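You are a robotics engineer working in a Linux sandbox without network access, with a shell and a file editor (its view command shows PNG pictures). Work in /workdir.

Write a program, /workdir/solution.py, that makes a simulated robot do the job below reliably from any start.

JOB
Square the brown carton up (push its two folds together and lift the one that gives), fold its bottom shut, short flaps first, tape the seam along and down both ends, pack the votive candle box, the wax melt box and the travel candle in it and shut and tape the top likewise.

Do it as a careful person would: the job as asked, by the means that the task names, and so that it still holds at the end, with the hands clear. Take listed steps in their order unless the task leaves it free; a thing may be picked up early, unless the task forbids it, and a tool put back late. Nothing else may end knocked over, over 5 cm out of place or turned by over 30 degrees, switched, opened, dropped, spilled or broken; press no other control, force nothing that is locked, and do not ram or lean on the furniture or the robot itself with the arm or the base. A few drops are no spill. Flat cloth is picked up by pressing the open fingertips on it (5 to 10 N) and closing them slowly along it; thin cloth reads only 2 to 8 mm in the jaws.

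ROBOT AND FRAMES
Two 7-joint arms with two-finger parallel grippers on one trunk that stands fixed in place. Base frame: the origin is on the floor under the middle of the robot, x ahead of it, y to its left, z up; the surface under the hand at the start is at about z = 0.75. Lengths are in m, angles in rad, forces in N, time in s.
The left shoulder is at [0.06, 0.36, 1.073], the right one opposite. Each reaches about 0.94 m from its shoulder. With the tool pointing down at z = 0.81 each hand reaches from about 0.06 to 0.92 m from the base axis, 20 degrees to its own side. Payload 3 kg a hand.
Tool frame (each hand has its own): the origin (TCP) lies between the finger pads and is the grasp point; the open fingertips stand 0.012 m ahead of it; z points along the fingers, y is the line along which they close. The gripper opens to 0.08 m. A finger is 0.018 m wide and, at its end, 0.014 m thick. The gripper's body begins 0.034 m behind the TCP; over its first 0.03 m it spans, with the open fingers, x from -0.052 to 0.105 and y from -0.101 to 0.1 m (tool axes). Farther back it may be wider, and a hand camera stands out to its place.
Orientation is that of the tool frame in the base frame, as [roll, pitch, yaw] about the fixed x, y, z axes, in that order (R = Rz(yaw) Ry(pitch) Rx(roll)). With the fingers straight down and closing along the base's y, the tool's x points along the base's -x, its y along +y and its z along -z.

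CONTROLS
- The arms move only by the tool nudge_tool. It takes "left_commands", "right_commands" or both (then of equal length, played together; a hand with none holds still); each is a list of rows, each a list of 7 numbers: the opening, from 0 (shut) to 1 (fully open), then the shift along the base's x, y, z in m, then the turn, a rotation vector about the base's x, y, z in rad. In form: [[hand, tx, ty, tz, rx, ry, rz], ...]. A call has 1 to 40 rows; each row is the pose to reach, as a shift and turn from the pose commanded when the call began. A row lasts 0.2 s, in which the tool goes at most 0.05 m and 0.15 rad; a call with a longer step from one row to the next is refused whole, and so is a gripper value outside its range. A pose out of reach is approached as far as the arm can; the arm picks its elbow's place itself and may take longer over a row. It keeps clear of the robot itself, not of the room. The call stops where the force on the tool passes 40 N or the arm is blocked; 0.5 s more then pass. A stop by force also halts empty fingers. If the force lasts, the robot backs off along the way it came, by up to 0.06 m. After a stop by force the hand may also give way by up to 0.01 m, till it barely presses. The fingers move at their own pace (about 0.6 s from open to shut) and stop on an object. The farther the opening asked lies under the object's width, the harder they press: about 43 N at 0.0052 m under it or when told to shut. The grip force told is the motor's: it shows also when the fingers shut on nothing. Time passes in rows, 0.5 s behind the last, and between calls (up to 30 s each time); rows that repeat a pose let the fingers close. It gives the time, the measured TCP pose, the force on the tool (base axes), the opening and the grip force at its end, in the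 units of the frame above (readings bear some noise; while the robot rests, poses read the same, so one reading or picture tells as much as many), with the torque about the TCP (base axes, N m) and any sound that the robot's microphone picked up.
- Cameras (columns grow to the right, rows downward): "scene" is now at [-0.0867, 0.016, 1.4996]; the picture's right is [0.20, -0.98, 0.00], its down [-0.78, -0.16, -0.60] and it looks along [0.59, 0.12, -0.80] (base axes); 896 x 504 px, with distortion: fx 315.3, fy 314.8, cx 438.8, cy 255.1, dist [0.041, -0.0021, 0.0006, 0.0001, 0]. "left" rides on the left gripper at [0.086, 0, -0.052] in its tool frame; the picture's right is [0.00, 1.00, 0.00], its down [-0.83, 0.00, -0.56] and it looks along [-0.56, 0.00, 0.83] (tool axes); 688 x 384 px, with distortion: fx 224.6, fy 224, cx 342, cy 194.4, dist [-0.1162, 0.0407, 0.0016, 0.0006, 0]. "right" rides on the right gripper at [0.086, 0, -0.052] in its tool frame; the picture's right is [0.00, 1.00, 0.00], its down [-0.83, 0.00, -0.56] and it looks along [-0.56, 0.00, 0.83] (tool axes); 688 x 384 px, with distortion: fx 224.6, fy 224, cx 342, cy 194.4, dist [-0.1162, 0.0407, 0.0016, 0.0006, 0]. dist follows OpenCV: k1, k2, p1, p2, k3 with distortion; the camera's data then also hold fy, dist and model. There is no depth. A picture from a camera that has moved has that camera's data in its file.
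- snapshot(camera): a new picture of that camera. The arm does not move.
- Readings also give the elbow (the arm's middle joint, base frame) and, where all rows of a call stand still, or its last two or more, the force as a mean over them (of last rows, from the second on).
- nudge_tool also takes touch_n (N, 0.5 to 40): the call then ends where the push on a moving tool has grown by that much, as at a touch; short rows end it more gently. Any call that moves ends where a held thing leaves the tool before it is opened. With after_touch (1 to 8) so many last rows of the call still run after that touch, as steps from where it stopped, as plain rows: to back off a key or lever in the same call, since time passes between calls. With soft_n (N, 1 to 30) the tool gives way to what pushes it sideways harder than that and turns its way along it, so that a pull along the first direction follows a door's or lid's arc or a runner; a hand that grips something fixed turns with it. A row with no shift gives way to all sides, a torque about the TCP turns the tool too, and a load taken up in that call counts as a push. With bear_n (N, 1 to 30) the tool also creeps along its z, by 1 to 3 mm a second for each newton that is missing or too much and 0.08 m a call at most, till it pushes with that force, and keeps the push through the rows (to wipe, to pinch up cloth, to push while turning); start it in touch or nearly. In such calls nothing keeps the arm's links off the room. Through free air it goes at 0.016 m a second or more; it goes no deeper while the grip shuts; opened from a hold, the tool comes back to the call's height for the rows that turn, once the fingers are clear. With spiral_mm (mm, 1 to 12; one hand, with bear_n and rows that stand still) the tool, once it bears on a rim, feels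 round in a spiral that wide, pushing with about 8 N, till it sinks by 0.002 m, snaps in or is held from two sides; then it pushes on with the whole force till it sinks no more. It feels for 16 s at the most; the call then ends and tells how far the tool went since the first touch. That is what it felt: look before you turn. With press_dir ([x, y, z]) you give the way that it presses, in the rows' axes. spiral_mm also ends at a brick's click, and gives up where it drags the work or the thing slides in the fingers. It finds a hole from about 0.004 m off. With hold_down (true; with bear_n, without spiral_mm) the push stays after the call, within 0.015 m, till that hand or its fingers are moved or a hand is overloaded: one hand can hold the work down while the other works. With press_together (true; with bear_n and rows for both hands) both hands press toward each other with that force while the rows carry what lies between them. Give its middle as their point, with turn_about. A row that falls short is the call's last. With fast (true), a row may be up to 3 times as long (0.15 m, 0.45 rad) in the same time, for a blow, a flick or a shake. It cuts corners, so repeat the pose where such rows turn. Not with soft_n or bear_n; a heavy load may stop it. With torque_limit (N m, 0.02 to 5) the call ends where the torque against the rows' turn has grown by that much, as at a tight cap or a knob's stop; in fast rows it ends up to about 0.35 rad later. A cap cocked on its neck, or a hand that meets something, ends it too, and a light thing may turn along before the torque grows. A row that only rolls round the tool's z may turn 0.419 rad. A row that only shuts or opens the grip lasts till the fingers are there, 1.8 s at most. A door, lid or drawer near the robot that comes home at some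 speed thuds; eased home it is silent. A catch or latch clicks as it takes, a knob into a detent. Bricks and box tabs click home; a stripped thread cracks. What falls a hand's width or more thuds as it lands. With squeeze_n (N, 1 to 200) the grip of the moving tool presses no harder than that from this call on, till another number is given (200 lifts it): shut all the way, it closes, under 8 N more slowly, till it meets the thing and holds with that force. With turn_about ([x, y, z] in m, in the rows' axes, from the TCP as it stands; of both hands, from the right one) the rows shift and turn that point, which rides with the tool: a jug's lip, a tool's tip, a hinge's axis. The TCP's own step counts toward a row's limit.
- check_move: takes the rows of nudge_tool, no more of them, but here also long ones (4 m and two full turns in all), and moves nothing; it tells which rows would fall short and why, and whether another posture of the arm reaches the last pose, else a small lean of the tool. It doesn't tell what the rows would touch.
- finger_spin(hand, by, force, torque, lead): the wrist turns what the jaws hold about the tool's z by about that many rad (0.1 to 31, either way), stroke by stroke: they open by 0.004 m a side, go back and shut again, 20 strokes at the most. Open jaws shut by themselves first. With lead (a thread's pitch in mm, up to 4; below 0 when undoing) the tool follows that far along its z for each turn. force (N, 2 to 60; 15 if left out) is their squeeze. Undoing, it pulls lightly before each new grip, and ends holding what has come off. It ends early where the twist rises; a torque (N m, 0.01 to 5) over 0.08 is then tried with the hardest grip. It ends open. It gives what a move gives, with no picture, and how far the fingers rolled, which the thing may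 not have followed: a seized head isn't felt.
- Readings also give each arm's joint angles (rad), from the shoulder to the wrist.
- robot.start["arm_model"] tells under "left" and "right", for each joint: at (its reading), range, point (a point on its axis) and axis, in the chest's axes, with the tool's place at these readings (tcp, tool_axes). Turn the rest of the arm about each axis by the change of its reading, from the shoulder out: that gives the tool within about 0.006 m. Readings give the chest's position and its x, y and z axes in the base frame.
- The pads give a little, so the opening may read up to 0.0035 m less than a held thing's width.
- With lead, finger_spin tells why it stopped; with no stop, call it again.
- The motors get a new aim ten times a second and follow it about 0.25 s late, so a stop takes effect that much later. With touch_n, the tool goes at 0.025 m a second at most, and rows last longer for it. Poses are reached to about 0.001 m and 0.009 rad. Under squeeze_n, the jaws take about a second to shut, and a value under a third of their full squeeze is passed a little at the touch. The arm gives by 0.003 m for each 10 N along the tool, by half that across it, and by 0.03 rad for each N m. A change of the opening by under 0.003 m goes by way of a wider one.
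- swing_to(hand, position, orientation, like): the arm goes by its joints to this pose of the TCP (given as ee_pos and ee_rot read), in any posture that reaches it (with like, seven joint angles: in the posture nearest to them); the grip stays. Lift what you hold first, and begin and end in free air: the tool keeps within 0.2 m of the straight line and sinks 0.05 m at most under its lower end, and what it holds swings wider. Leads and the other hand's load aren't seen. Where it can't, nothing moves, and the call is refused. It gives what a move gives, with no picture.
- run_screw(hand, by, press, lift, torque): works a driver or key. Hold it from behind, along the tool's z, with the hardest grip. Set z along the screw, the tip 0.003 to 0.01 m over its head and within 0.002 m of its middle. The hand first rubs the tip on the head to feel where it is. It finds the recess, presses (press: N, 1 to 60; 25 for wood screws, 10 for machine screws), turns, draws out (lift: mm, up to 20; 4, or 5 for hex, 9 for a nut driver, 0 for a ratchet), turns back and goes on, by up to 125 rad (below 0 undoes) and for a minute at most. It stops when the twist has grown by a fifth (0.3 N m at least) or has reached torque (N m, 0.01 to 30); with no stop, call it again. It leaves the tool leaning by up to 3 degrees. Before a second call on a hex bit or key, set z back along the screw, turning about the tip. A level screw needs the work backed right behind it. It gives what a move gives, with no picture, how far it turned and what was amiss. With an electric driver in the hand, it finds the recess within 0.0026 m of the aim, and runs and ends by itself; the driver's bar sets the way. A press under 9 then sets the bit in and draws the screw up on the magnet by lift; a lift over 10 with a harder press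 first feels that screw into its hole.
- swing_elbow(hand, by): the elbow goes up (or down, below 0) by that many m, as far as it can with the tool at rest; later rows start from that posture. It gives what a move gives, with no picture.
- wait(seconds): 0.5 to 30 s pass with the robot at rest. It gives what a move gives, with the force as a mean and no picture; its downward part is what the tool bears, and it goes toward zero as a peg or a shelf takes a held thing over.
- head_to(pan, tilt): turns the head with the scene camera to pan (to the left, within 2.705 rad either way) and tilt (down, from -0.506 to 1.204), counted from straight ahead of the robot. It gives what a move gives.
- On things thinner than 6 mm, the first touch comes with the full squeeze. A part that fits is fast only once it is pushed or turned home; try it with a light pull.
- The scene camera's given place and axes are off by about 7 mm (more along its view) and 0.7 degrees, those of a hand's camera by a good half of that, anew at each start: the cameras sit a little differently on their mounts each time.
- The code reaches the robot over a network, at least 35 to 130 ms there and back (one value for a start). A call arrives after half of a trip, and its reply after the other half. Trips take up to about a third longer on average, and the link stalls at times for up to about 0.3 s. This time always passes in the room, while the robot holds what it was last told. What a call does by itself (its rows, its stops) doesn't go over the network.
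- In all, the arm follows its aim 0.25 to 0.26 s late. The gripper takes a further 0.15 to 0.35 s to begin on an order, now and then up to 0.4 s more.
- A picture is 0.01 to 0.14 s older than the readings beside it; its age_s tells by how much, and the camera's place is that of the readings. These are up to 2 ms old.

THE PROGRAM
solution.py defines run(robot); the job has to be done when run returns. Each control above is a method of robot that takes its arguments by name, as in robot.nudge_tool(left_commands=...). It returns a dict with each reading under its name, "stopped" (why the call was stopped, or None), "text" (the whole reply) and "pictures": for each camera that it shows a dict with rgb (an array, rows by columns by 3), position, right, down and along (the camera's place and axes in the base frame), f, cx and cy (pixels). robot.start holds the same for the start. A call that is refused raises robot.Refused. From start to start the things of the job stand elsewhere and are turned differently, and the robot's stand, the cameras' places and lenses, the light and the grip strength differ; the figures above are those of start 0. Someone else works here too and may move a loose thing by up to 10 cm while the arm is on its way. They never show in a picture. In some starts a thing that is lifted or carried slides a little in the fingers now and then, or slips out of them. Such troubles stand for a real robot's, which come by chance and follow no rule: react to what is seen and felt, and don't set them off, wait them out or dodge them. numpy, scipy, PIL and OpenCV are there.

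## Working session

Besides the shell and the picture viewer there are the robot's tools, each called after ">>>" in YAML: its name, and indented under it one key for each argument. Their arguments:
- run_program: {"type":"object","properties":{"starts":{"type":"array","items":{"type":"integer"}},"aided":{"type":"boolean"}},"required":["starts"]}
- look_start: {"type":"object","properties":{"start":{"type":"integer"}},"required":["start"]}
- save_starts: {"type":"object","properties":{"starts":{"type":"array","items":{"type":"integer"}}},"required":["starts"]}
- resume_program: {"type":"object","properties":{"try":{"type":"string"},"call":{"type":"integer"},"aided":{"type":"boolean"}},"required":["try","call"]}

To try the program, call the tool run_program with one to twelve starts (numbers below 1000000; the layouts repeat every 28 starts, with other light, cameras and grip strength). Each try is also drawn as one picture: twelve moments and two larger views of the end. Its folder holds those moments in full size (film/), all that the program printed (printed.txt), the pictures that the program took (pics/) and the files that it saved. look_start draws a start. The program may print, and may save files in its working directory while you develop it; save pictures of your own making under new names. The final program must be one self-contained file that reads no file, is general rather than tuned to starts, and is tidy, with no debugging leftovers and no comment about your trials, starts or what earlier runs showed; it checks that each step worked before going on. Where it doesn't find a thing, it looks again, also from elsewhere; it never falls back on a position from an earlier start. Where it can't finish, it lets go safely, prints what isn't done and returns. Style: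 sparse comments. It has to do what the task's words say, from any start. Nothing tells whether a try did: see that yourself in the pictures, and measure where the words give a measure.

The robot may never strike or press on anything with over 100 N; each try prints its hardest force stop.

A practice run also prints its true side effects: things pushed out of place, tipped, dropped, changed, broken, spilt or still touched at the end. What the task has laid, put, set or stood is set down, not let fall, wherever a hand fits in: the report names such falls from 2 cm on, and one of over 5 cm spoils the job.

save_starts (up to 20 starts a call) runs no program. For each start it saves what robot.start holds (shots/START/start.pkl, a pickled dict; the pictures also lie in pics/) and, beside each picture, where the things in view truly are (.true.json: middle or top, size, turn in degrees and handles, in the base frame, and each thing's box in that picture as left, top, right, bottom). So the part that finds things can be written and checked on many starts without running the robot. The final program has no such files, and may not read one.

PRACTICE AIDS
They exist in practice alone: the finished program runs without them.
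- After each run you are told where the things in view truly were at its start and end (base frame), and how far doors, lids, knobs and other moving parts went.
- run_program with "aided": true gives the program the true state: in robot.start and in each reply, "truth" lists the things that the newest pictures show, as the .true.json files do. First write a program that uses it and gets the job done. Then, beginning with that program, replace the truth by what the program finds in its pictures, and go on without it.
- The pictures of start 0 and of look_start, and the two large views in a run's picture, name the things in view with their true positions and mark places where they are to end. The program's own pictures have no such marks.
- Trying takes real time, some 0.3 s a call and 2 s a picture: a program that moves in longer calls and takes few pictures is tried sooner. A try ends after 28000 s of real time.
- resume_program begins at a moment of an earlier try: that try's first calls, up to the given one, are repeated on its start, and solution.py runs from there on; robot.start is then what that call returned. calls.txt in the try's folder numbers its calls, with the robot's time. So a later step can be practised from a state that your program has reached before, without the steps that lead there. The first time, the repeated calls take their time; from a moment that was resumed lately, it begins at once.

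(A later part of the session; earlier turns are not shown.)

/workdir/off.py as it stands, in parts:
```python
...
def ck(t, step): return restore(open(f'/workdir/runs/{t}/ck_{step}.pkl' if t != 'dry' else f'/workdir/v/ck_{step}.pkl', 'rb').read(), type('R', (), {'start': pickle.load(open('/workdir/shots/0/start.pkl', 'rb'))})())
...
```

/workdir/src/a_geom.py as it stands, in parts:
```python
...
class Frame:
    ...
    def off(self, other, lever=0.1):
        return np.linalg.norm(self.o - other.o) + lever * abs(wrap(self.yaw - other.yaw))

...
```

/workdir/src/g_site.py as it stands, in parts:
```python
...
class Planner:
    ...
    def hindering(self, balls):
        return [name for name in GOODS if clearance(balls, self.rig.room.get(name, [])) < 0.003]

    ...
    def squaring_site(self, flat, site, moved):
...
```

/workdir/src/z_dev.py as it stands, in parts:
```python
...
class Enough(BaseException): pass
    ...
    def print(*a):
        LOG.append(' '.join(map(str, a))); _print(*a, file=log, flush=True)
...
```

```bash
cd /workdir && sed -n 271,520p src/j_job.py
```

```text
            state(rig, 'short')  # DEV
            rig.go({side: [at(a, 0) for a in arc(crease, 60, 12)] + [raised(at(60, 0), 0.055)]})
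        self.creased.add(sight.stance)

    def shut_longs(self, folding):
        """Folds the long flaps over the short ones; ends with the left fingertips across the seam."""
        rig, f, start = self.rig, folding.f, folding.start['right']
        if start < 25:
            lean = rig.enter(folding.hold_ways()).style
            self.eyes.check_carton('left')
            rig.go({'left': [folding.hold(lean, 0.052)]}, step=0.02)
            rig.go({'left': [folding.hold(lean)]}, step=0.004)
            state(rig, 'held')  # DEV
        rig.enter(folding.right_ways(), beside=start < 25)
        rig.go({'right': [folding.right(start, -9)]}, step=0.01)
        rig.go({'right': [folding.right(a) for a in arc(start, max(45, start))]}, step=0.005)
        state(rig, 'right 45')  # DEV
        if start < 25:
            rig.go({'left': [folding.hold(lean, 0.02)]}, step=0.01)
            rig.go({'left': [(folding.hold(lean, 0.095)[0] + f.y * 0.005, leaning(f.y, max(10, lean) * DEG))]}, step=0.02)
        rig.go({'right': [folding.right(a) for a in arc(max(45, start), 90)]}, step=0.01)
        rig.go({'right': [folding.right(a, 0) for a in arc(90, 45, 12)] + [folding.right_face(45, 0.008)]}, step=0.01)
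        rig.go({'right': [folding.right_face(a, -0.002) for a in arc(50, 90)] + [folding.right_face(90, -0.004)]}, step=0.01)
        state(rig, 'right shut')  # DEV
        style, start = rig.enter(folding.left_ways(), beside=True).style, folding.start['left']
        rig.go({'left': [folding.left(style, start, -9)]}, step=0.01)
        rig.go({'left': [folding.left(style, a) for a in arc(start, max(62, start))]}, step=0.005)
        state(rig, 'left 62')  # DEV
        if rig.force('left')[2] < 1.2 and start < 40:
            raise Failed('the left flap slipped off the fingertips')
        rig.go({'left': [folding.left(style, a) for a in arc(max(62, start), 90)] + [(*folding.left(style, 90), 0.22)] * 3}, step=0.005)
        rig.go({'left': [folding.left(style, 90, 20)], 'right': [folding.right_face(90, 0.004)]}, step=0.002)
        rig.go({'right': [folding.right_face(90, 0.02), raised(rig.shifted('right', -f.y * 0.1), 0.12)]})
        state(rig, 'seam held')  # DEV
        if rig.force('left')[2] < 3:
            raise Failed('the left hand is not on the seam')

    def seal(self):
        sight, folding = self.eyes.sight, self.folding()
        self.outcomes = [sight._replace(flaps=(left, right, 50, 50)) for left, right in ((45, 45), (sight.flaps[0], 45))]
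        self.shut_longs(folding)
        self.outcomes.insert(0, sight._replace(flaps=(90, 90, 90, 90)))
        self.eyes.see_shut(self.outcomes)
        folding = self.folding()
        self.rig.room['carton'] = [Block(folding.f, both(0.13), both(0.095), (0, folding.rim + 0.02))]
        self.tape(folding, self.bring_gun(folding))
        self.cut.add(sight.stance)

    def bring_gun(self, folding):
        """Brings the gun behind the carton, allowing for how it has slid in the hand; if that is too far, it is gripped anew."""
        rig, eyes = self.rig, self.eyes
        for _ in range(4):
            moves = Taping(folding.f, folding.rim)
            gripped = self.take_gun(moves.ways())
            for _ in range(3):
                way = rig.enter(moves.ways(), beside=True)
                if not rig.holds('right'):
                    raise Failed('the tape gun slipped out')
                seen = eyes.gun_in_hand()
                if seen is None or (np.abs(seen - gripped) > (0.009, 0.17)).any():
                    break
                if abs((seen - gripped - moves.held) @ (1, 0.165)) < 0.004:
                    return Rolling(rig, moves, *way.style)
                moves = Taping(folding.f, folding.rim, seen - gripped)
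            self.lay_gun(True)
        raise Failed('the tape gun keeps sliding in the hand')

    def take_gun(self, onward=()):
        """Grips the handle right at the roll, where the head's weight turns it least; tells how it lies in the hand."""
        rig, eyes, ignore = self.rig, self.eyes, ('tape gun', 'carton')
        for _ in range(6):
            ways = gun_ways(eyes.at['tape gun'], onward)
            rig.enter(ways if rig.choose(ways, ignore)[0] > 0.15 else gun_ways(eyes.at['tape gun']), ignore, bool(onward))
            if eyes.locate('tape gun', eyes.look('right', 'scene'), ('right',)) > 0.012:
                continue
            f = eyes.at['tape gun']
            self.gun_home, behind = self.gun_home or f, gun_grip(f.moved(-0.006))
            rig.go({'right': [raised(behind, 0.035)]}, step=0.03)
            if not rig.move({'right': [raised(behind, 0.002)]}, step=0.01, touch_n=5):
                rig.go({'right': [gun_grip(f.moved(0.001))]}, step=0.004)
                rig.set_grip('right', 0)
                gripped = eyes.gun_in_hand()
                if abs(rig.width('right') - 0.022) < 0.004:
                    rig.move({'right': gun_lift(f.moved(0.001))}, 0.008, 0.05)
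                    rig.wait()
                    state(rig, f'gun {rig.width("right"):.4f} {rig.now["right_grip_force"]}')  # DEV
                    if rig.holds('right'):
                        rig.load['right'] = (GUN_BALLS,)
                        del rig.room['tape gun']
                        return np.zeros(2) if gripped is None else gripped
                rig.set_grip('right', 0.7)
            rig.go({'right': [rig.shifted('right', EZ * 0.05), raised(behind, 0.2)]})
            eyes.locate('tape gun', eyes.look('right', 'scene'), ('right',))
        raise Failed('the tape gun could not be gripped')

    def lay_gun(self, beside=False):
        rig, eyes = self.rig, self.eyes
        homes = [self.gun_home.moved(x, y) for x, y in ((0, 0), (0, 0.018), (0, -0.018), (-0.018, 0))]
        seen = eyes.gun_in_hand()
        held = (0, 0) if seen is None else (max(0, seen[0]), seen[1])
        ways = [Way('right', [gun_lift(home, held)[-1], raised(gun_grip(home), 0.03)], 0.0, home, [GUN_BALLS]) for home in homes]
        home = rig.enter(ways, (), beside).style
        rig.move({'right': [raised(gun_grip(home, tilt, held), 0.005) for tilt in arc(33, 0)]}, 0.005, 0.06, touch_n=10)
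        if not rig.holds('right'):
            raise Failed('the tape gun slipped out')
        rig.bear({'right': -EZ}, 1.5, 0.03)
        rig.set_grip('right', 0.7)
        rig.load['right'] = ()
        eyes.note('tape gun', home)
        rig.go({'right': [raised(gun_grip(home.moved(-0.005)), 0.002), raised(gun_grip(home), 0.13)]}, step=0.03)
        eyes.locate('tape gun', eyes.look('right', 'scene'), ('right',) if beside else SIDES)
        if eyes.at['tape gun'].off(self.gun_home) < 0.03:
            self.gun_home = None
        elif not beside:
            raise Failed('the tape gun is not back in its place')

    def tape(self, folding, rolling):
        """The left hand holds the seam ahead of the roller, and then the carton beside the tape."""
        rig, f = self.rig, folding.f
        rolling.up_far_end()
        state(rig, f'top {rolling.at} rips {rig.heard.count("rip")} {rolling.pitch} {rolling.near} reach {rolling.moves.reach:.4f}')  # DEV
        rolling.along(0.08, 0.06, 0.04, 0.02)
        rig.go({'left': [rig.shifted('left', EZ * 0.03)]}, step=0.006)
        rig.move({'left': [rig.shifted('left', f.R @ vec(-0.02, 0.1, 0.02))]})
        rig.enter(folding.pin_ways(), beside=True)
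        rig.go({'left': [folding.pin(0.004)]}, step=0.012)
        rig.bear({'left': -EZ}, 10, 0.016)
        rolling.along(0.0, -0.02, -0.035, -0.05, -0.065, -0.08, -0.095)
        rolling.down_near_end()
        state(rig, f'near wall {rolling.at} rips {rig.heard.count("rip")}')  # DEV
        rolling.cut()
        state(rig, f'cut {rolling.pitch}')  # DEV
        rig.go({'left': [folding.pin(0.05)]}, step=0.02)

    def spread_longs(self):
        rig, sight, folding = self.rig, self.eyes.sight, self.folding()
        rig.enter_both(*map(folding.spread_ways, SIDES))
        self.eyes.check_carton(*SIDES)
        self.outcomes = [sight._replace(flaps=SPREAD)]
        rig.go({side: [folding.wing(side, 0, -1, 0.01)] for side in SIDES}, step=0.015)
        rig.go({side: [folding.wing(side, a, -1) for a in arc(0, -95)] for side in SIDES}, step=0.01)
        rig.go({side: [folding.wing(side, a, -1) for a in arc(-95, -40, 12)] + [raised(folding.wing(side, -30, -1), 0.08)] for side in SIDES}, step=0.015)

    def raise_longs(self):
        rig, sight, folding = self.rig, self.eyes.sight, self.folding()
        rig.enter_both(*map(folding.raise_ways, SIDES))
        self.eyes.check_carton(*SIDES)
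        self.outcomes = [sight._replace(flaps=(-8, -8, 0, 0))]
        rig.go({side: [folding.wing(side, -55, 1, 0.02)] for side in SIDES}, step=0.02)
        rig.go({side: [folding.wing(side, a, 1) for a in arc(-55, -5)] for side in SIDES}, step=0.008)
        rig.move({side: [folding.wing(side, a, 1) for a in arc(-5, 16)] for side in SIDES}, step=0.005, touch_n=12)
        rig.go({side: [folding.wing(side, -5, 1, 0.02), raised(folding.wing(side, -5, 1, 0.025), 0.06)] for side in SIDES}, step=0.015)

    def pick(self, goods, ways_from):
        """Grips one of the goods after a last look at it."""
        rig, eyes, name = self.rig, self.eyes, goods.name
        for _ in range(5):
            way = rig.enter(ways_from(eyes.at[name]), (name, 'carton'))
            side = way.side
            if eyes.locate(name, eyes.look(side, 'scene')) > 0.012:
                continue
            path = goods.visit(eyes.at[name], way.style, 0.1)
            rig.go({side: path[:3]}, step=0.025)
            if not rig.move({side: path[3:]}, step=0.01, touch_n=4):
                rig.set_grip(side, 0)
                state(rig, f'picked {name} {rig.width(side):.4f} {way.side} {np.round(way.style, 1)}')  # DEV
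                if 0.02 < rig.width(side) < goods.wide + 0.008:
                    return way
                rig.set_grip(side, way.opening)
            rig.go({side: path[2::-1]}, step=0.025)
            eyes.locate(name, eyes.look(side, 'scene'))
        raise Failed(f'the {name} could not be gripped')

    def move_goods(self, goods, height, ways_from, put):
        """Picks one of the goods, lifts it to a height and has it put down; if that fails, it goes back to its place."""
        rig, way = self.rig, self.pick(goods, ways_from)
        side, start = way.side, self.eyes.at[goods.name]
        del rig.room[goods.name]
        try:
            rig.go({side: [raised(rig.aimed[side], 0.02)]}, step=0.01)
            rig.go({side: goods.visit(start, way.style, height)[2::-1]}, step=0.03)
            put(way)
        except Failed:
            self.eyes.lose(goods.name, side)
            if rig.holds(side):
                p, R = rig.aimed[side]
                rig.go({side: [(p + from_window(goods.table, p) + EZ * max(0, TABLE + height + 0.03 - p[2]), R)]})
                self.set_down(goods, way, start, height)
            raise

    def set_down(self, goods, way, place, height):
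        rig, side, path = self.rig, way.side, goods.setting(place, way.style, height)
        rig.go({side: path[:3] + [raised(path[3], 0.012)]}, step=0.03)
        rig.move({side: [raised(path[3], -0.002)]}, step=0.004, touch_n=5)
        rig.set_grip(side, way.opening)
        self.eyes.note(goods.name, place)
        rig.go({side: goods.setting(place, way.style, 0.1)[2::-1]}, step=0.025)
        self.eyes.locate(goods.name, self.eyes.look(side, 'scene'))

    def park(self, name, needed):
        goods, height = Carrying(name, self.eyes.table), 0.08 if self.eyes.sight.stance == 'flat' else 0.21
        end = self.planner.parking(name, self.eyes.at[name], self.site, needed, height, self.eyes.sight)
        print('park', name, self.eyes.at[name], end)  # DEV
        self.move_goods(goods, height, lambda f: goods.moving_ways(f, end, height, self.eyes.sight), lambda way: self.set_down(goods, way, end, height))

    def pack(self):
        rig, eyes, name = self.rig, self.eyes, next(name for name in GOODS if name not in self.packed)
        goods, carton = Carrying(name, eyes.table), eyes.carton
        over, put = goods.packing(carton)

        def lower(way):
            side = way.side
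            rig.go({side: [over]}, step=0.03)
            eyes.check_carton()
            rig.go({side: [raised(put, 0.04)]}, step=0.025)
            rig.go({side: [raised(put, 0.012)]}, step=0.007)
            for _ in range(4):
                above = rig.aimed[side][0][2] - put[0][2]
                if above > 0.0005 and rig.force(side)[2] < 20:
                    rig.go({side: [rig.shifted(side, -EZ * min(above, 0.004))]})
            state(rig, f'lowered {rig.pose(side)[0][2] - put[0][2]:.4f} {rig.width(side):.4f}')  # DEV
            rig.set_grip(side, (goods.wide + 0.012) / 0.08)
            rig.go({side: [over]}, step=0.025)
            inside = grid(carton, both(0.085), both(0.055), 0.005) + EZ * 0.05
            share = (eyes.view(side).shows(GOODS[name][0], inside) > 0).mean()
            print(f'  packed share {share:.2f}')  # DEV
            if share < 0.025:
                raise Failed(f'the {name} is not in the carton')
            self.packed.add(name)

        if rig.choose(goods.packing_ways(eyes.at[name], carton), (name, 'carton'))[0] < 0.2:
            self.park(name, carried(STANDING, [carton]))
        self.move_goods(goods, 0.2, lambda f: goods.packing_ways(f, carton), lower)
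        if len(self.packed) == len(GOODS):
            self.outcomes = [eyes.sight]


def run(robot):
    job = Job(robot)
    job.work()
    if job.undone():
        print('Not done:', ', '.join(job.undone()))
```

```bash
cd /workdir && cat src/h_eyes.py src/z_dev.py; cat off.py
```

```text
STANCE_SIZES = {'flat': (0.1185, FOLD, 0.013), 'tube': (0.1185, 0.104, 0.148), 'inverted': (0.106, 0.076, 0.238),
                'side': (0.1185, 0.076, 0.207), 'upright': (0.106, 0.076, 0.17)}


def carton_block(sight):
    x, y, z = STANCE_SIZES[sight.stance]
    if sight.stance in RIM:
        y = max(y, HALF_WIDE - FLAP * np.sin(min(sight.flaps[:2]) * DEG))
        z -= FLAP * (1 - np.cos(np.clip(min(sight.flaps), 0, 90) * DEG))
    return Block(sight.frame, both(x), both(y), (0, z))


class Eyes:
    """Keeps track of where the things are, and tells the rig what stands in the room."""

    def __init__(self, rig):
        self.rig, self.cameras = rig, {name: Camera(name) for name in ('scene', *SIDES)}
        self.models = {'tape gun': GUN, **{name: goods_model(name) for name in GOODS}}
        self.at, self.views, self.leaflets, self.panels = {}, [], [], []
        self.table = self.places = self.sight = self.carton = self.alarm = None

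    def view(self, name, picture=None, loads=True):
        rig, balls = self.rig, []
        for side in SIDES:
            at, radius = rig.body(Way(side, None, rig.width(side) / 0.08, None, rig.load[side] * loads), rig.joints(side))
            balls += list(zip(at, radius))[(len(LINKS) + len(HAND)) * (side == name):]
        if picture is None:
            reply = rig.robot.snapshot(camera=name)
            note_snap(rig, reply)  # DEV
            picture = reply['pictures'][name]
        return View(self.cameras[name], picture, balls)

    def look(self, *names):
        self.views = [self.view(name) for name in names or self.cameras]
        return self.views

    def look_at(self, f):
        f = Frame(*f.o[:2], np.clip(wrap(f.yaw, np.pi / 2), -0.3, 0.3))
        first, second = sorted(SIDES, key=lambda side: OUT[side] * f.local(self.rig.aimed[side][0])[1])
        for side in first, second:
            with suppress(Unreachable):
                self.rig.enter(look_ways(f, side), (), beside=side == second)
        return self.look()

    def note(self, name, frame):
        self.at[name], self.rig.room[name] = frame, blocks_of(name, frame)
        note_thing(self.rig, name, frame)  # DEV

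    def lose(self, name, side):
        """A thing that has left a hand is to be sought under it."""
        self.at[name] = Frame(*self.rig.aimed[side][0][:2], self.at[name].yaw)

    def note_carton(self, sight, values=None):
        self.sight, self.carton, self.rig.room['carton'] = sight, sight.frame, [carton_block(sight)]
        model = carton_model(sight.stance, sight.flaps)
        self.panels = model.placed([*self.carton.o[:2], self.carton.yaw, *(model.values if values is None else values)])
        if sight.stance != 'flat':
            self.panels[:1] = self.panels[0][[[0, 1, 2, 3], [4, 5, 6, 7], [0, 1, 4, 5], [2, 3, 6, 7]]]

    def seek(self, name, views, places):
        """Looks for the gun or one of the goods among some places."""
        model = self.models[name]
        yaws = np.arange(0, 360, 12) if name == 'tape gun' else np.arange(0, 180, 20 if 'box' in name else 180)
        frame, mark = find(views, model, places, yaws * DEG)
        if mark > 0.4:
            fit = Fit(views, [model], [frame])
            note_fit(name, fit, mark)  # DEV
            if fit.found > 0.3 and fit.count > 12:
                return fit.frame

    def find_again(self, name, views):
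        """Finds a thing where it was, or near by."""
        last = self.at[name]
        fit = Fit(views, [self.models[name]], [last])
        note_fit(name, fit)  # DEV
        if fit.found > 0.55 and fit.agree > 0.75 and fit.count > 20:
            return fit.frame
        return self.seek(name, views, grid(last, both(0.14), both(0.14), 0.012))

    def locate(self, name, views=None, sides=SIDES):
        """Finds a thing anew, from other places if need be, and tells how far it is from where it was thought to be."""
        last = self.at.get(name)
        views = views or self.views
        frame = (last and self.find_again(name, views)) or self.seek(name, views, self.places)
        for spot in self.lookouts(last):
            if frame:
                break
            frame = self.seek(name, self.look_over(spot, sides), self.places)
        if not frame:
            raise Failed(f'the {name} is nowhere to be seen')
        self.note(name, frame if not last or name == 'tape gun' else frame.facing(last.yaw, np.pi if 'box' in name else 1e-6))
        return self.at[name].off(last, 0.04) if last else 1.0

    def lookouts(self, last):
        spots = [self.table.moved(x, y) for x, y in ((0.2, -0.2), (0.38, -0.25), (0.2, -0.5), (0.2, -0.8), (0.38, -0.75))]
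        return [last] + sorted(spots, key=lambda spot: np.linalg.norm(spot.o - last.o)) if last else spots

    def look_over(self, spot, sides=SIDES):
        """Pictures of a spot from the hand that reaches it better, and from the head."""
        def ways(side):
            toward = unit((self.rig.arm[side].shoulder - spot.o) * [1, 1, 0])
            return [Way(side, [(spot.o + toward * back + EZ * height, leaning(turn(EZ, by * DEG) @ toward, 0))], self.rig.grip[side])
                    for back, height in ((0.05, 0.3), (0.15, 0.33), (-0.04, 0.33)) for by in (0, 50, -50)]
        free = [side for side in sides[::1 if spot.o[1] > 0 else -1] if not self.rig.load[side]]
        try:
            return self.look(self.rig.enter([way for side in free for way in ways(side)], (), len(sides) < 2).side, 'scene')
        except Unreachable:
            return self.look()

    def note_table(self, views):
        self.table = find_table(views)
        self.places = grid(self.table, (0.02, 0.66), (-1.3, -0.03), 0.015)
        self.leaflets = find_leaflets(views, self.table)
        self.rig.room['walls'] = blocks_of('walls', self.table)
        self.rig.room['leaflets'] = [block for frame in self.leaflets for block in blocks_of('leaflet', frame)]

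    def survey(self):
        """Finds the table and all that is on it, and sets the cameras right against each other."""
        first = [self.view(name, picture) for name, picture in self.rig.robot.start['pictures'].items()]
        self.note_table(first)
        flat, mark = find_flat(first, self.places)
        middle = flat if mark > 0.4 else self.table.moved(0.22, -0.5)
        views = self.look_at(Frame(min(middle.o[0], 0.6), np.clip(middle.o[1], -0.3, 0.15), 0))
        flat, mark = find_flat(views, self.places)
        for spot in self.lookouts(None):
            if mark < 0.4:
                views = views + self.look_over(spot)
                flat, mark = find_flat(views, self.places)
        if mark < 0.4:
            raise Failed('the flat carton is nowhere to be seen')
        found = {name: self.seek(name, views, self.places) or self.seek(name, first, self.places) for name in self.models}
        found = {name: frame for name, frame in found.items() if frame}
        fit = Fit(first + views, [FLAT, *map(self.models.get, found)], [flat, *found.values()], list(self.cameras.values()), (16, 10, 6, 4))
        note_fit('all', fit)  # DEV
        for name, state in zip(found, fit.states[1:]):
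            self.note(name, Frame(*state))
        self.note_carton(Sight('flat', fit.frame.moved(yaw=np.pi * (slot_side(views, fit.frame) < 0))))
        note_box(self.rig, 'flat', self.carton, [])  # DEV
        self.note_table(first + views)
        for name in self.models:
            if name not in found:
                self.locate(name)
        known = [corners_of(block) for name, blocks in self.rig.room.items() if name != 'walls' for block in blocks]
        self.rig.room['clutter'] = find_clutter(first + views, self.table, known)
        note_room(self)  # DEV

    def fit_carton(self, views, guess):
        model = carton_model(guess.stance, guess.flaps)
        fit = Fit(views, [model], [guess.frame])
        if fit.found < (0.6 if model is FLAT else 0.3) or fit.agree < 0.72:
            places = grid(guess.frame, both(0.14), both(0.14), 0.012)
            if model is FLAT:
                starts = [find_flat(views, places)[0].facing(guess.frame.yaw)]
            else:
                starts = [find(views, model, places, [guess.frame.yaw + by * DEG])[0] for by in (0, -20, 20, -45, 45)]
            fit = max([fit] + [Fit(views, [model], [start]) for start in starts], key=lambda fit: fit.count)
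        note_fit(guess.stance, fit)  # DEV
        return fit

    def see_carton(self, guesses, misses=0):
        """Finds the carton anew, as the one of the guesses that fits best, and notices what else has been moved."""
        self.rig.room['carton'] = [carton_block(guess) for guess in guesses]
        views = self.look_at(guesses[0].frame.moved(*0.06 * bool(misses) * vec(-np.sin(2 * misses), np.cos(2 * misses))))
        fit, guess = max(((self.fit_carton(views, guess), guess) for guess in guesses), key=lambda pair: pair[0].count * pair[0].agree)
        if fit.found < 0.25 or fit.agree < 0.6:
            raise Failed('the carton does not stand as it should')
        self.note_carton(Sight(guess.stance, fit.frame, tuple(fit.values[1:5] / DEG) or guess.flaps), fit.values)
        note_box(self.rig, guess.stance, self.carton, fit.values)  # DEV
        for name, model in self.models.items():
            last = self.at.get(name)
            if name in self.rig.room and vacant(views, model.placed([*last.o[:2], last.yaw]), 0.003) > 0.4:
                self.locate(name, views)

    def see_shut(self, guesses):
        """Measures the carton while the left hand holds it shut."""
        views = self.look('scene', 'right')
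        fits = [Fit(views, [carton_model(guess.stance, guess.flaps)], [guess.frame]) for guess in guesses]
        for fit in fits: note_fit('shut', fit); print('   ', fit.frame, fit.doubt, (fit.values[:5] / DEG).round())  # DEV
        if max(fit.count for fit in fits) > 1.2 * fits[0].count + 10:
            raise Failed('the flaps are not shut')
        if fits[0].agree > 0.7 and fits[0].doubt[:2].max() < 0.002:
            self.note_carton(guesses[0]._replace(frame=fits[0].frame), fits[0].values)
        else:
            self.note_carton(guesses[0])
        note_box(self.rig, guesses[0].stance, self.carton, fits[0].values)  # DEV

    def check_carton(self, *cameras):
        """A last look before the hands close in; it sounds the alarm once for each place."""
        if not (self.alarm and self.alarm.off(self.carton) < 0.006):
            share = vacant(self.look('scene', *cameras), self.panels, 0.006)
            print(f'  vacant {share:.3f}')  # DEV
            if share > 0.03:
                self.alarm = self.carton
                raise Failed('the carton has been moved')

    def see_tape(self):
        """Tells if tape lies along the seam and down both ends, as far as the hands can look."""
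        f, top = self.carton, RIM[self.sight.stance] + CARD / 2
        seam = [tape_shade(self.views, f, x, top) for x in np.linspace(-0.09, 0.09, 7)]
        tails = []
        for end in 1, -1:
            with suppress(Unreachable):
                views = self.look(self.rig.enter(end_look_ways(f, top, end), ()).side)
                tails += [tape_shade(views, f, end * (HALF_LONG + CARD / 2), top - down) for down in (0.015, 0.03)]
                print('  tail', np.round([tape_shade(views, f, end * (HALF_LONG + CARD / 2), top - down) for down in np.arange(0.01, 0.08, 0.005)], 1))  # DEV
        print('  tape', np.round(seam, 2), np.round(tails, 2))  # DEV
        return min(seam + tails) > 0.2

    def gun_in_hand(self):
        """How deep the gun lies between the pads and how it is turned there; None if the hand's camera cannot tell."""
        view, tool = self.view('right', loads=False), self.rig.pose('right')
        guesses = [held_gun_model(tool, depth, pivot * DEG) for depth, pivot in ((0, 0), (0, 7), (0, -5), (0.008, 0), (0.016, 0), (0.016, -10))]
        fit = max((Fit([view], [guess], [HOME], reaches=(24, 12, 6, 4)) for guess in guesses), key=lambda fit: fit.count)
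        print('  held', (fit.values[:3] * 1000).round(1), (fit.values[3:] / DEG).round(1), fit.count, round(fit.agree, 2))  # DEV
        return fit.values[2:4] if fit.count > 45 and fit.agree > 0.65 else None


np.set_printoptions(precision=4, suppress=True, linewidth=170, legacy='1.25')
import json, pickle
FINE = [0]
def trace(rig, paths, stopped, options):
    if FINE[0]:
        fr = __import__('sys')._getframe(1)
        while fr.f_code.co_name in ('move', 'go', 'set_grip', 'swing'): fr = fr.f_back
        state(rig, f'  {fr.f_code.co_name}:{fr.f_lineno} r{rig.heard.count("rip")} w{rig.width("right") * 1000:.1f} ' + ' '.join(s[0] + str((1000 * JOB[0].eyes.carton.local(rig.pose(s)[0])).round().astype(int)) for s in paths))
    extra = [l[:150] for l in rig.now['text'].split('\n') if l and l.split(':')[0].split('_')[0] not in ('t', 'left', 'right', 'chest position', 'chest axes', 'head pan, tilt', 'stops so far') and 'so far' not in l and 'joints allow' not in l and not l.startswith('stopped') and 'rip' not in l.replace('grip', '')]
    if extra: print('  TEXT', round(rig.now['t']), extra)
    if stopped and not ('touch_n' in options and 'changed' in str(rig.now['stopped'])):
        print('  STOP', round(rig.now['t'], 1), str(rig.now['stopped'])[:110], [(s, rig.pose(s)[0] - rig.aimed[s][0]) for s in paths])
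def note_mark(rig, side, marks):
    if marks[0] < 0.4: print(f'  LOW {rig.now["t"]:.0f} {side} {marks[0]:.2f}', rig.marks[:, 0].round(1) if marks[0] > -9 else '')
def note_swing(rig, side, like):
    d = np.abs(rig.joints(side) - like).max()
    if d > 0.2 or rig.now['stopped']: print('  SWING', side, d.round(2), rig.now['stopped'] or '')
    trace(rig, {}, False, {})
def T(rig): return {t['name']: t for t in rig.now.get('truth', [])}
def state(rig, tag=''):
    o = []
    for n, t in T(rig).items():
        if 'flap' in n: w = n.split(); o.append(f"{w[3][0].upper()}{w[2][0] if w[2] != 'back' else 'k'}{t['now']:.0f}")
        elif 'wall' in n and ('left' in n or 'right' in n): o.append(f"sq{t['now']:.0f}")
    F = lambda v: ','.join(f'{x:.0f}' for x in v + 0.0).replace('-0', '0')
    o = [x for x in o if not (x[0] in 'TB' and abs(float(x[2:])) < 3)]
    if sum(x[0] == 'B' and abs(float(x[2:]) - 90) < 2 for x in o) >= 3: o = [x for x in o if not (x[0] == 'B' and abs(float(x[2:]) - 90) < 2)] + ['B=']
    print(round(rig.now['t']), tag, 'L', F(rig.force('left')), 'R', F(rig.force('right')), ' '.join(sorted(set(o))))
def audit(rig, rows):
    tr = {}; W = {s: rig.standing(s) for s in SIDES}
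    for s in SIDES:
        if s not in rows: tr[s] = rig.joints(s)[None]; continue
        W[s] = W[s]._replace(opening=rows[s][-1][2])
        t, short = rig.arm[s].follow(rig.joints(s)[None], [r[:2] for r in rows[s]]); tr[s] = t[0]
        lim, ag = rig.arm[s].ease(t); who = __import__('sys')._getframe(2); names = [who.f_locals.get('name'), who.f_back.f_locals.get('name'), who.f_back.f_back.f_locals.get('name')]
        bad = [f'{n} {g:.3f}' for n in rig.room if n not in ['carton', 'tape gun'] + names for g in [rig.gaps(W[s], t, [k for k in rig.room if k != n]).min()] if g < -0.002]
        if lim[0] < 0.05 or ag[0] < 0.05 or bad: print(f'  AUDIT {rig.now["t"]:.0f} {s} limit {lim[0]:.2f} agility {ag[0]:.2f}', bad)
    (a, ra), (b, rb) = (rig.body(W[s], tr[s]) for s in SIDES)
    D = np.linalg.norm(a[..., :, None, :] - b[..., None, :, :], axis=-1) - ra[:, None] - rb
    if D.min() < -0.001: print(f'  AUDIT {rig.now["t"]:.0f} apart {D.min():.3f}', np.unravel_index(D.argmin(), D.shape)[1:])
VERBOSE = False
def note_site(f, cost, worst, chosen, rig):
    if VERBOSE: print(f'    {f} cost {cost:.2f} worst {worst:.2f} n {len(chosen)}', chosen[-1].side if chosen and chosen[-1] else '')
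def explain(rig, ways, ignore):
    o = []
    for w in ways:
        b = hand_balls(w.poses, finger_balls(w.opening), *w.load)
        g = min((clearance(b, bl), n) for n, bl in rig.room.items() if n not in ignore)
        if g[0] < -0.003: o.append(f'{g[1][:4]}{g[0] * 1000:.0f}'); continue
        m, tr = rig.best(w, ignore)
        if m[0] <= -9: o.append('--'); continue
        k = rig.marks[:6, 0].argmin(); c = 'LAKHSN'[k]
        if k == 0: L = rig.arm[w.side].limits; c = 'q' + str(1 + np.minimum(tr[0] - L[:, 0], L[:, 1] - tr[0]).min(0).argmin())
        o.append(f'{max(m[0], -0.9):.1f}{c}')
    return ' '.join(o)
SEEN = {}
def note_snap(rig, reply):
    if SEEN.get('t') != rig.now['t']: SEEN.clear(); SEEN['t'] = rig.now['t']
    SEEN.update({t['name']: t for t in reply.get('truth', [])})
def _err(a, b, period): return f'{1000 * (a.o - b.o)[0]:.0f},{1000 * (a.o - b.o)[1]:.0f},{wrap(a.yaw - b.yaw, period) / DEG:.1f}'
FITS = []
def note_fit(name, fit, mark=None): FITS.append(f'{name[:4]} n{fit.count} a{fit.agree:.2f} f{fit.found:.2f}' + (f' m{mark:.2f}' if mark else ''))
def _fits():
    s = '; '.join(FITS[-3:]); FITS.clear(); return s
def note_thing(rig, name, f):
    t = SEEN.get('red tape gun' if name == 'tape gun' else name) if SEEN.get('t') == rig.now['t'] else None; e = ''
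    if t: e = _err(f, Frame(*t['handles'][0][:2], t['yaw'] * DEG).moved(0.066) if name == 'tape gun' else Frame(*t['centre'][:2], t['yaw'] * DEG), np.pi if name != 'travel candle' else 1e-6)
    if FITS or e: print(f'{rig.now["t"]:.0f} SEE {name[:4]} {f} err {e} [{_fits()}]')
def note_box(rig, stance, f, values):
    W = [SEEN.get('brown carton' + k) for k in ('', ' back wall', ' left wall', ' right wall')]; e = ''
    if stance == 'flat':
        if W[1] and W[2]:
            C, B = np.array(W[1]['pivot'])[:2], np.array(W[2]['pivot'])[:2]; d = unit(C - B)
            e = _err(f, Frame(*(C - d * 0.17 + B + d * 0.03) / 2, np.arctan2(d[1], d[0]) + np.pi / 2), 2 * np.pi)
    else:
        P = [(np.array(a['centre']), np.array(b['centre'])) for a, b in (W[:2], W[2:]) if a and b]
        if P:
            d = max((b - a for a, b in P), key=lambda d: np.hypot(*d[:2]) * (1 + 9 * (np.linalg.norm(d) > 0.17)))
            e = _err(f, Frame(*((P[0][0] + P[0][1]) / 2)[:2], np.arctan2(d[1], d[0])), np.pi / 2)
    rig.now['truth'] = [t for t in SEEN.values() if isinstance(t, dict)]
    print(f'{rig.now["t"]:.0f} SEE {stance} {f} err {e} v', *np.round(np.array(values)[:5] / DEG).astype(int), f'[{_fits()}]', flaps(rig))
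def note_room(eyes):
    print('table', eyes.table, 'leaflets', eyes.leaflets, 'clutter', [(*corners_of(b)[:, :2].min(0).round(2), *corners_of(b)[:, :2].max(0).round(2)) for b in eyes.rig.room['clutter']])
    print('mounts', *[(c.mount * 1000).round().astype(int) for c in eyes.cameras.values()])
def note_end(job):
    import traceback; print('  RETRY', round(job.rig.now['t']), *[f'{f.name}:{f.lineno}' for f in traceback.extract_tb(__import__('sys').exc_info()[2])][1:], _fits())
    job.eyes.look()
def flaps(rig):
    o = []
    for n, t in T(rig).items():
        if 'flap' in n: w = n.split(); o.append(f"{w[3][0].upper()}{w[2][0] if w[2] != 'back' else 'k'}{t['now']:.0f}")
        elif 'wall' in n and ('left' in n or 'right' in n): o.append(f"sq{t['now']:.0f}")
    o = [x for x in o if not (x[0] in 'TB' and abs(float(x[2:])) < 3)]
    if sum(x[0] == 'B' and abs(float(x[2:]) - 90) < 2 for x in o) >= 3: o = [x for x in o if not (x[0] == 'B' and abs(float(x[2:]) - 90) < 2)] + ['B=']
    return ' '.join(sorted(set(o)))
def state(rig, tag=''):
    F = lambda v: ','.join(f'{x:.0f}' for x in v + 0.0).replace('-0', '0')
    print(round(rig.now['t']), tag, 'L', F(rig.force('left')), 'R', F(rig.force('right')), flaps(rig))
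class Counted:
    def __init__(s, robot, n=0): s._r, s.n = robot, n
    def __getattr__(s, k):
        v = getattr(s._r, k)
        if k in ('start', 'Refused'): return v
        def call(**a):
            s.n += 1
            return v(**a)
        return call
def _freeze(o, memo):
    if type(o).__name__ in ('Job', 'Rig', 'Eyes', 'Planner', 'Arm', 'Frame', 'Block', 'Camera', 'Folding', 'Cloud'):
        if id(o) not in memo:
            memo[id(o)] = r = {'__class': type(o).__name__}
            r.update({k: _freeze(v, memo) for k, v in vars(o).items() if k not in ('robot', 'models', 'views', 'pictures')})
        return memo[id(o)]
    if isinstance(o, Counter): return o
    if isinstance(o, Way): return {'__way': _freeze(tuple(o), memo)}
    if isinstance(o, Sight): return {'__sight': _freeze(tuple(o), memo)}
    if isinstance(o, dict): return {k: _freeze(v, memo) for k, v in o.items() if k != 'pictures'}
    if isinstance(o, (list, tuple)): return (list if isinstance(o, list) else tuple)(_freeze(v, memo) for v in o)
    return o
def _thaw(o, memo):
    if isinstance(o, dict) and '__class' in o:
        if id(o) not in memo:
            memo[id(o)] = r = object.__new__(globals()[o['__class']])
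            vars(r).update({k: _thaw(v, memo) for k, v in o.items() if k != '__class'})
        return memo[id(o)]
    if isinstance(o, Counter): return o
    if isinstance(o, dict) and '__way' in o: return Way(*_thaw(o['__way'], memo))
    if isinstance(o, dict) and '__sight' in o: return Sight(*_thaw(o['__sight'], memo))
    if isinstance(o, dict): return {k: _thaw(v, memo) for k, v in o.items()}
    if isinstance(o, (list, tuple)): return type(o)(_thaw(v, memo) for v in o)
    return o
class Enough(BaseException): pass
LAST = []
def checkpoint(job, name):
    n = getattr(job.rig.robot, 'n', -1); JOB[:] = [job]
    job.count = getattr(job, 'count', -1) + 1; tag = f'{job.count}{name}'
    print(f'== {tag} call {n} t {job.rig.now["t"]:.0f}')
    job.count -= 1; pickle.dump((n, _freeze(job, {})), open(f'ck_{tag}.pkl', 'wb')); job.count += 1
    if LAST and LAST[0] == name:
        LAST.pop(0)
        if not LAST: raise Enough
def restore(data, robot):
    n, frozen = pickle.loads(data); job = _thaw(frozen, {})
    job.rig.robot = Counted(robot, n); fresh = Eyes(job.rig); job.eyes.models, job.eyes.views = fresh.models, []
    if 'left_ee_pos' in robot.start and 'resumed' in globals():
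        off = {k: np.linalg.norm(np.subtract(robot.start[k + '_ee_pos'], job.rig.now[k + '_ee_pos'])) for k in SIDES}
        job.rig.now.update({k: v for k, v in robot.start.items() if k in job.rig.now})
        for k in SIDES:
            if off[k] > 0.0015: _print('REPLAY OFF', k, off[k].round(4)); job.rig.aimed[k] = job.rig.pose(k)
    for k, v in vars(fresh).items(): vars(job.eyes).setdefault(k, v)
    return job
_print = print; LOG = []
def guarded(job, work):
    global print
    log = open('log.txt', 'w')
    def print(*a):
        LOG.append(' '.join(map(str, a))); _print(*a, file=log, flush=True)
    try: work()
    except Enough: pass
    LAST.clear(); checkpoint(job, 'end')
    _print(*[l[:140] for l in LOG if l.startswith(('  TEXT', '  STOP', '  AUDIT', 'Trouble')) and 'snap' not in l][:8], 'UNDONE ' + ', '.join(job.undone()) if job.undone() else 'DONE', sep='\n')
def run(robot):
    job = Job(Counted(robot)); guarded(job, job.work)
JOB = []
def drift(rig):
    t = T(rig); W = [t.get('brown carton' + k) for k in ('', ' back wall', ' left wall', ' right wall')]
    P = [(np.array(a['centre']), np.array(b['centre'])) for a, b in (W[:2], W[2:]) if a and b]
    if not P or not JOB or JOB[0].eyes.carton is None: return ''
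    d = max((b - a for a, b in P), key=lambda d: np.hypot(*d[:2]) * (1 + 9 * (np.linalg.norm(d) > 0.17)))
    return '@' + _err(Frame(*((P[0][0] + P[0][1]) / 2)[:2], np.arctan2(d[1], d[0])), JOB[0].eyes.carton, np.pi / 2)
def state(rig, tag=''):
    F = lambda v: ','.join(f'{x:.0f}' for x in v + 0.0).replace('-0', '0')
    print(round(rig.now['t']), tag, 'L', F(rig.force('left')), 'R', F(rig.force('right')), flaps(rig), drift(rig))
def inspect(job):
    """Pictures of both end walls."""
    rig, (stance, f, _) = job.rig, job.eyes.sight
    for end in (1, -1):
        ways = [Way(s, [(f.at(end * x, 0, RIM[stance] + z), leaning(turn(EZ, a * DEG) @ f.x * end, 0))], 1.0) for x, z in ((0.13, 0.07), (0.11, 0.12)) for a in (0, 30, -30, 60, -60) for s in ('right', 'left')]
        job.eyes.look(rig.enter(ways, ()).side)
import pickle, glob, json, sys, time
src = ''.join(open(f).read() for f in sorted(glob.glob('/workdir/src/[a-y]_*.py'))) + open('/workdir/src/z_dev.py').read()
exec(src)
class Fake:
    def __init__(s, n):
        s.start = pickle.load(open(f'/workdir/shots/{n}/start.pkl', 'rb'))
def fake(n): return Rig(Fake(n))
def ck(t, step): return restore(open(f'/workdir/runs/{t}/ck_{step}.pkl' if t != 'dry' else f'/workdir/v/ck_{step}.pkl', 'rb').read(), type('R', (), {'start': pickle.load(open('/workdir/shots/0/start.pkl', 'rb'))})())
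def closest(rig, ql, qr, n=4):
    (a, ra), (b, rb) = rig.body(rig.standing('left'), ql), rig.body(rig.standing('right'), qr)
    D = np.linalg.norm(a[:, None] - b, axis=-1) - ra[:, None] - rb
    name = lambda i: f'link{i}' if i < len(LINKS) else f'hand{i - len(LINKS)}'
    return [(name(i), name(j), round(D[i, j], 3)) for i, j in zip(*np.unravel_index(np.argsort(D.ravel())[:n], D.shape))]
```

```bash
cd /workdir && cat runs/072_start41/log.txt | cut -c1-220 | head -80; ls runs/072_start41
```

```text
== 0survey call 0 t 0
14 SEE tape (0.3978, -0.6120, 311.2) err 1,1,0.2 [wax  n37 a0.49 f0.45 m0.83; trav n53 a0.51 f0.50 m0.84; all n1544 a0.90 f0.78]
14 SEE voti (0.8266, -0.2714, 135.5) err -7,-3,36.5 []
14 SEE wax  (0.8475, -0.0615, 61.7) err 0,0,-0.3 []
14 SEE trav (0.9323, -0.1583, 18.5) err 1,-0,0.0 []
14 SEE flat (0.5873, -0.3616, -31.9) err 1,-0,-0.2 v [] sq2
table (0.8446, 0.0624, -45.0) leaflets [(0.8141, -0.6011, -51.0), (0.2351, -1.1071, -46.0)] clutter [(-0.17, -1.13, 0.13, -0.83), (0.0, -1.19, 0.14, -1.05), (0.02, -1.1, 0.39, -0.74)]
mounts [ -2   5   3  -4 -10  -8] [ 2 -2 -4 -2  1  0] [ 1 -2  5 -2  4 11]
== 1plan call 5 t 14
site (0.5850, -0.3200, 24.0) turning (0.5464, -0.3809, 34.0)
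== 2square call 5 t 14
Trouble in square: there is no room on the table
  RETRY 14 square:1929 lay_flat:1898 squaring_site:1412 cheapest:1347 
== 3review call 10 t 48
50 SEE flat (0.5883, -0.3606, -31.8) err 2,1,-0.1 v [flat n437 a0.88 f0.73] sq2
== 4plan call 15 t 50
site (0.5850, -0.3200, 24.0) turning (0.5464, -0.3809, 34.0)
== 5square call 15 t 50
Trouble in square: there is no room on the table
  RETRY 50 square:1929 lay_flat:1898 squaring_site:1412 cheapest:1347 
== 6review call 20 t 84
86 SEE flat (0.5883, -0.3608, -32.0) err 2,1,-0.3 v [flat n463 a0.90 f0.75] sq2
== 7plan call 25 t 86
site (0.5850, -0.3200, 24.0) turning (0.5464, -0.3809, 34.0)
== 8square call 25 t 86
Trouble in square: there is no room on the table
  RETRY 86 square:1929 lay_flat:1898 squaring_site:1412 cheapest:1347 
== 9review call 30 t 119
122 SEE flat (0.5885, -0.3609, -32.0) err 2,1,-0.3 v [flat n463 a0.91 f0.76] sq2
== 10plan call 35 t 122
site (0.5850, -0.3200, 24.0) turning (0.5464, -0.3809, 34.0)
== 11square call 35 t 122
Trouble in square: there is no room on the table
  RETRY 122 square:1929 lay_flat:1898 squaring_site:1412 cheapest:1347 
== 12review call 40 t 155
157 SEE flat (0.5884, -0.3608, -32.0) err 2,1,-0.3 v [flat n437 a0.88 f0.73] sq2
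== 13plan call 45 t 157
site (0.5850, -0.3200, 24.0) turning (0.5464, -0.3809, 34.0)
== 14square call 45 t 157
Trouble in square: there is no room on the table
  RETRY 157 square:1929 lay_flat:1898 squaring_site:1412 cheapest:1347 
== 15review call 50 t 190
192 SEE flat (0.5883, -0.3608, -31.9) err 2,1,-0.2 v [flat n438 a0.89 f0.73] sq2
== 16plan call 55 t 192
site (0.5850, -0.3200, 24.0) turning (0.5464, -0.3809, 34.0)
== 17square call 55 t 192
Trouble in square: there is no room on the table
  RETRY 192 square:1929 lay_flat:1898 squaring_site:1412 cheapest:1347 
== 18end call 60 t 226
calls.txt
ck_0survey.pkl
ck_10plan.pkl
ck_11square.pkl
ck_12review.pkl
ck_13plan.pkl
ck_14square.pkl
ck_15review.pkl
ck_16plan.pkl
ck_17square.pkl
ck_18end.pkl
ck_1plan.pkl
ck_2square.pkl
ck_3review.pkl
ck_4plan.pkl
ck_5square.pkl
ck_6review.pkl
ck_7plan.pkl
ck_8square.pkl
ck_9review.pkl
film
film.png
log.txt
pics
printed.txt
solution.py
```

```bash
cd /workdir && cat > t12.py <<'E'
from off import *
import off
job = ck('072_start41','2square'); pl=job.planner; eyes=job.eyes; rig=job.rig
off.VERBOSE=True
import builtins
def note_site(f,cost,worst,chosen,rig):
    print(f'    {f} cost {cost:.2f} worst {worst:.2f} n {len(chosen)}', chosen[-1].side if chosen and chosen[-1] else '')
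off.note_site=note_site
t=time.time()
print(pl.hindering(job.needed))
try: print(pl.squaring_site(eyes.carton, job.turning, pl.hindering(job.needed))[0])
except Exception as e: print(e)
print(time.time()-t)
E
python t12.py; grep -h -E "site|^flat" runs/070_start*/log.txt | head -30; ls runs | tail -40
```

```text
[]
    (0.5756, -0.3974, -8.0) cost 0.46 worst -9.00 n 1 left
    (0.5873, -0.3616, -31.9) cost 0.46 worst -9.00 n 1 left
    (0.5632, -0.4058, 16.0) cost 0.50 worst 0.80 n 0 
    (0.6046, -0.3598, 8.0) cost 0.57 worst -0.21 n 1 left
    (0.6216, -0.4388, 0.0) cost 0.62 worst -9.00 n 1 left
    (0.6170, -0.3515, -16.0) cost 0.64 worst -9.00 n 1 left
    (0.6005, -0.3807, 24.0) cost 0.70 worst -0.23 n 1 left
    (0.6340, -0.4304, -16.0) cost 0.71 worst -9.00 n 1 left
    (0.6091, -0.4472, 16.0) cost 0.72 worst -9.00 n 1 left
    (0.6546, -0.3804, 0.0) cost 0.73 worst -9.00 n 1 left
    (0.5340, -0.3893, 0.0) cost 0.76 worst -9.00 n 4 right
    (0.6459, -0.3139, 0.0) cost 0.79 worst -9.00 n 1 left
    (0.5215, -0.3977, -32.0) cost 0.80 worst -9.00 n 1 left
    (0.6713, -0.4053, 16.0) cost 0.80 worst -9.00 n 1 left
    (0.6381, -0.4096, -32.0) cost 0.82 worst -9.00 n 1 left
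    (0.6543, -0.3263, 16.0) cost 0.84 worst -0.91 n 1 left
    (0.5507, -0.4142, 24.0) cost 0.85 worst 0.80 n 0 
    (0.6675, -0.4802, -24.0) cost 0.89 worst -9.00 n 1 left
    (0.6716, -0.4594, -8.0) cost 0.93 worst 0.80 n 0 
    (0.5670, -0.3309, -8.0) cost 0.93 worst -0.01 n 4 right
    (0.6343, -0.4845, 8.0) cost 0.95 worst 0.80 n 0 
    (0.6376, -0.3014, -16.0) cost 0.99 worst -9.00 n 1 left
    (0.5840, -0.4099, 8.0) cost 1.01 worst 0.80 n 0 
    (0.5842, -0.4639, 24.0) cost 1.04 worst 0.80 n 0 
    (0.6757, -0.4386, 8.0) cost 1.05 worst -9.00 n 1 left
    (0.6795, -0.3637, 24.0) cost 1.05 worst -9.00 n 1 left
    (0.6878, -0.3761, -16.0) cost 1.07 worst -9.00 n 1 left
    (0.6043, -0.3058, -32.0) cost 1.12 worst -9.00 n 1 left
    (0.6211, -0.3306, 24.0) cost 1.13 worst -0.01 n 4 right
    (0.5964, -0.4015, -16.0) cost 1.14 worst -9.00 n 1 left
    (0.6340, -0.4304, 24.0) cost 1.15 worst -9.00 n 1 left
    (0.6627, -0.3388, -32.0) cost 1.18 worst -9.00 n 1 left
    (0.6924, -0.4634, -32.0) cost 1.20 worst -9.00 n 1 left
    (0.7130, -0.4134, -8.0) cost 1.21 worst -9.00 n 1 left
    (0.5919, -0.3141, 0.0) cost 1.23 worst -0.01 n 4 right
    (0.5670, -0.3309, -24.0) cost 1.24 worst -4.69 n 1 left
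    (0.5589, -0.3725, 8.0) cost 1.25 worst -0.42 n 4 right
    (0.5256, -0.3769, -16.0) cost 1.29 worst -0.10 n 2 right
    (0.7046, -0.4010, -32.0) cost 1.30 worst -9.00 n 1 left
    (0.5302, -0.4642, 0.0) cost 1.32 worst 0.80 n 0 
there is no room on the table
40.762311697006226
site (0.4500, 0.1000, 3.0) turning (0.4500, 0.1000, 3.0)
flat (0.5108, 0.0349, -14.1) to (0.4074, 0.0527, -8.0)
site (0.5100, 0.0850, 3.0) turning (0.5100, 0.0850, 3.0)
flat (0.4668, 0.1080, -17.2) to (0.5100, 0.0850, -8.0)
site (0.4800, -0.3650, 26.0) turning (0.4800, -0.3650, 26.0)
flat (0.6152, -0.3085, -59.2) to (0.5405, -0.3522, 16.0)
site (0.4050, 0.0850, 3.0) turning (0.4607, 0.1680, 3.0)
flat (0.4695, 0.2100, 0.8) to (0.4695, 0.2100, 0.8)
site (0.5850, -0.3200, 24.0) turning (0.5383, -0.3626, 34.0)
flat (0.5874, -0.3616, -31.9) to (0.5797, -0.3167, 0.0)
site (0.4800, 0.1750, -3.0) turning (0.4800, 0.1750, -3.0)
flat (0.4789, 0.2570, 107.1) to (0.5139, 0.2483, -32.0)
site (0.4650, 0.1600, 3.0) turning (0.4650, 0.1600, 3.0)
site (0.5850, -0.3050, 16.9) turning (0.5409, -0.2975, 26.9)
flat (0.6655, -0.3975, -30.2) to (0.5946, -0.3039, -8.0)
site (0.3900, 0.0550, 3.0) turning (0.4699, 0.0592, 3.0)
flat (0.4085, 0.1475, -34.1) to (0.4415, 0.0277, 8.0)
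site (0.3900, 0.0550, 3.0) turning (0.4699, 0.0592, 3.0)
site (0.3900, 0.0550, 3.0) turning (0.4699, 0.0592, 3.0)
site (0.3900, 0.0550, 3.0) turning (0.4699, 0.0592, 3.0)
054_start9
055_start32
056_start30
057_start30
057_start33
057_start9
058_start9
059_start9
060_start33
061_start9
062_start9
063_start9
064_start9
065_start9
066_start9
067_start9
068_start11
068_start4
069_start4
070_start28
070_start29
070_start31
070_start38
070_start41
070_start46
070_start50
070_start55
071_start55
072_start35
072_start36
072_start40
072_start41
072_start43
072_start44
072_start45
072_start50
072_start52
072_start53
072_start54
072_start55
```

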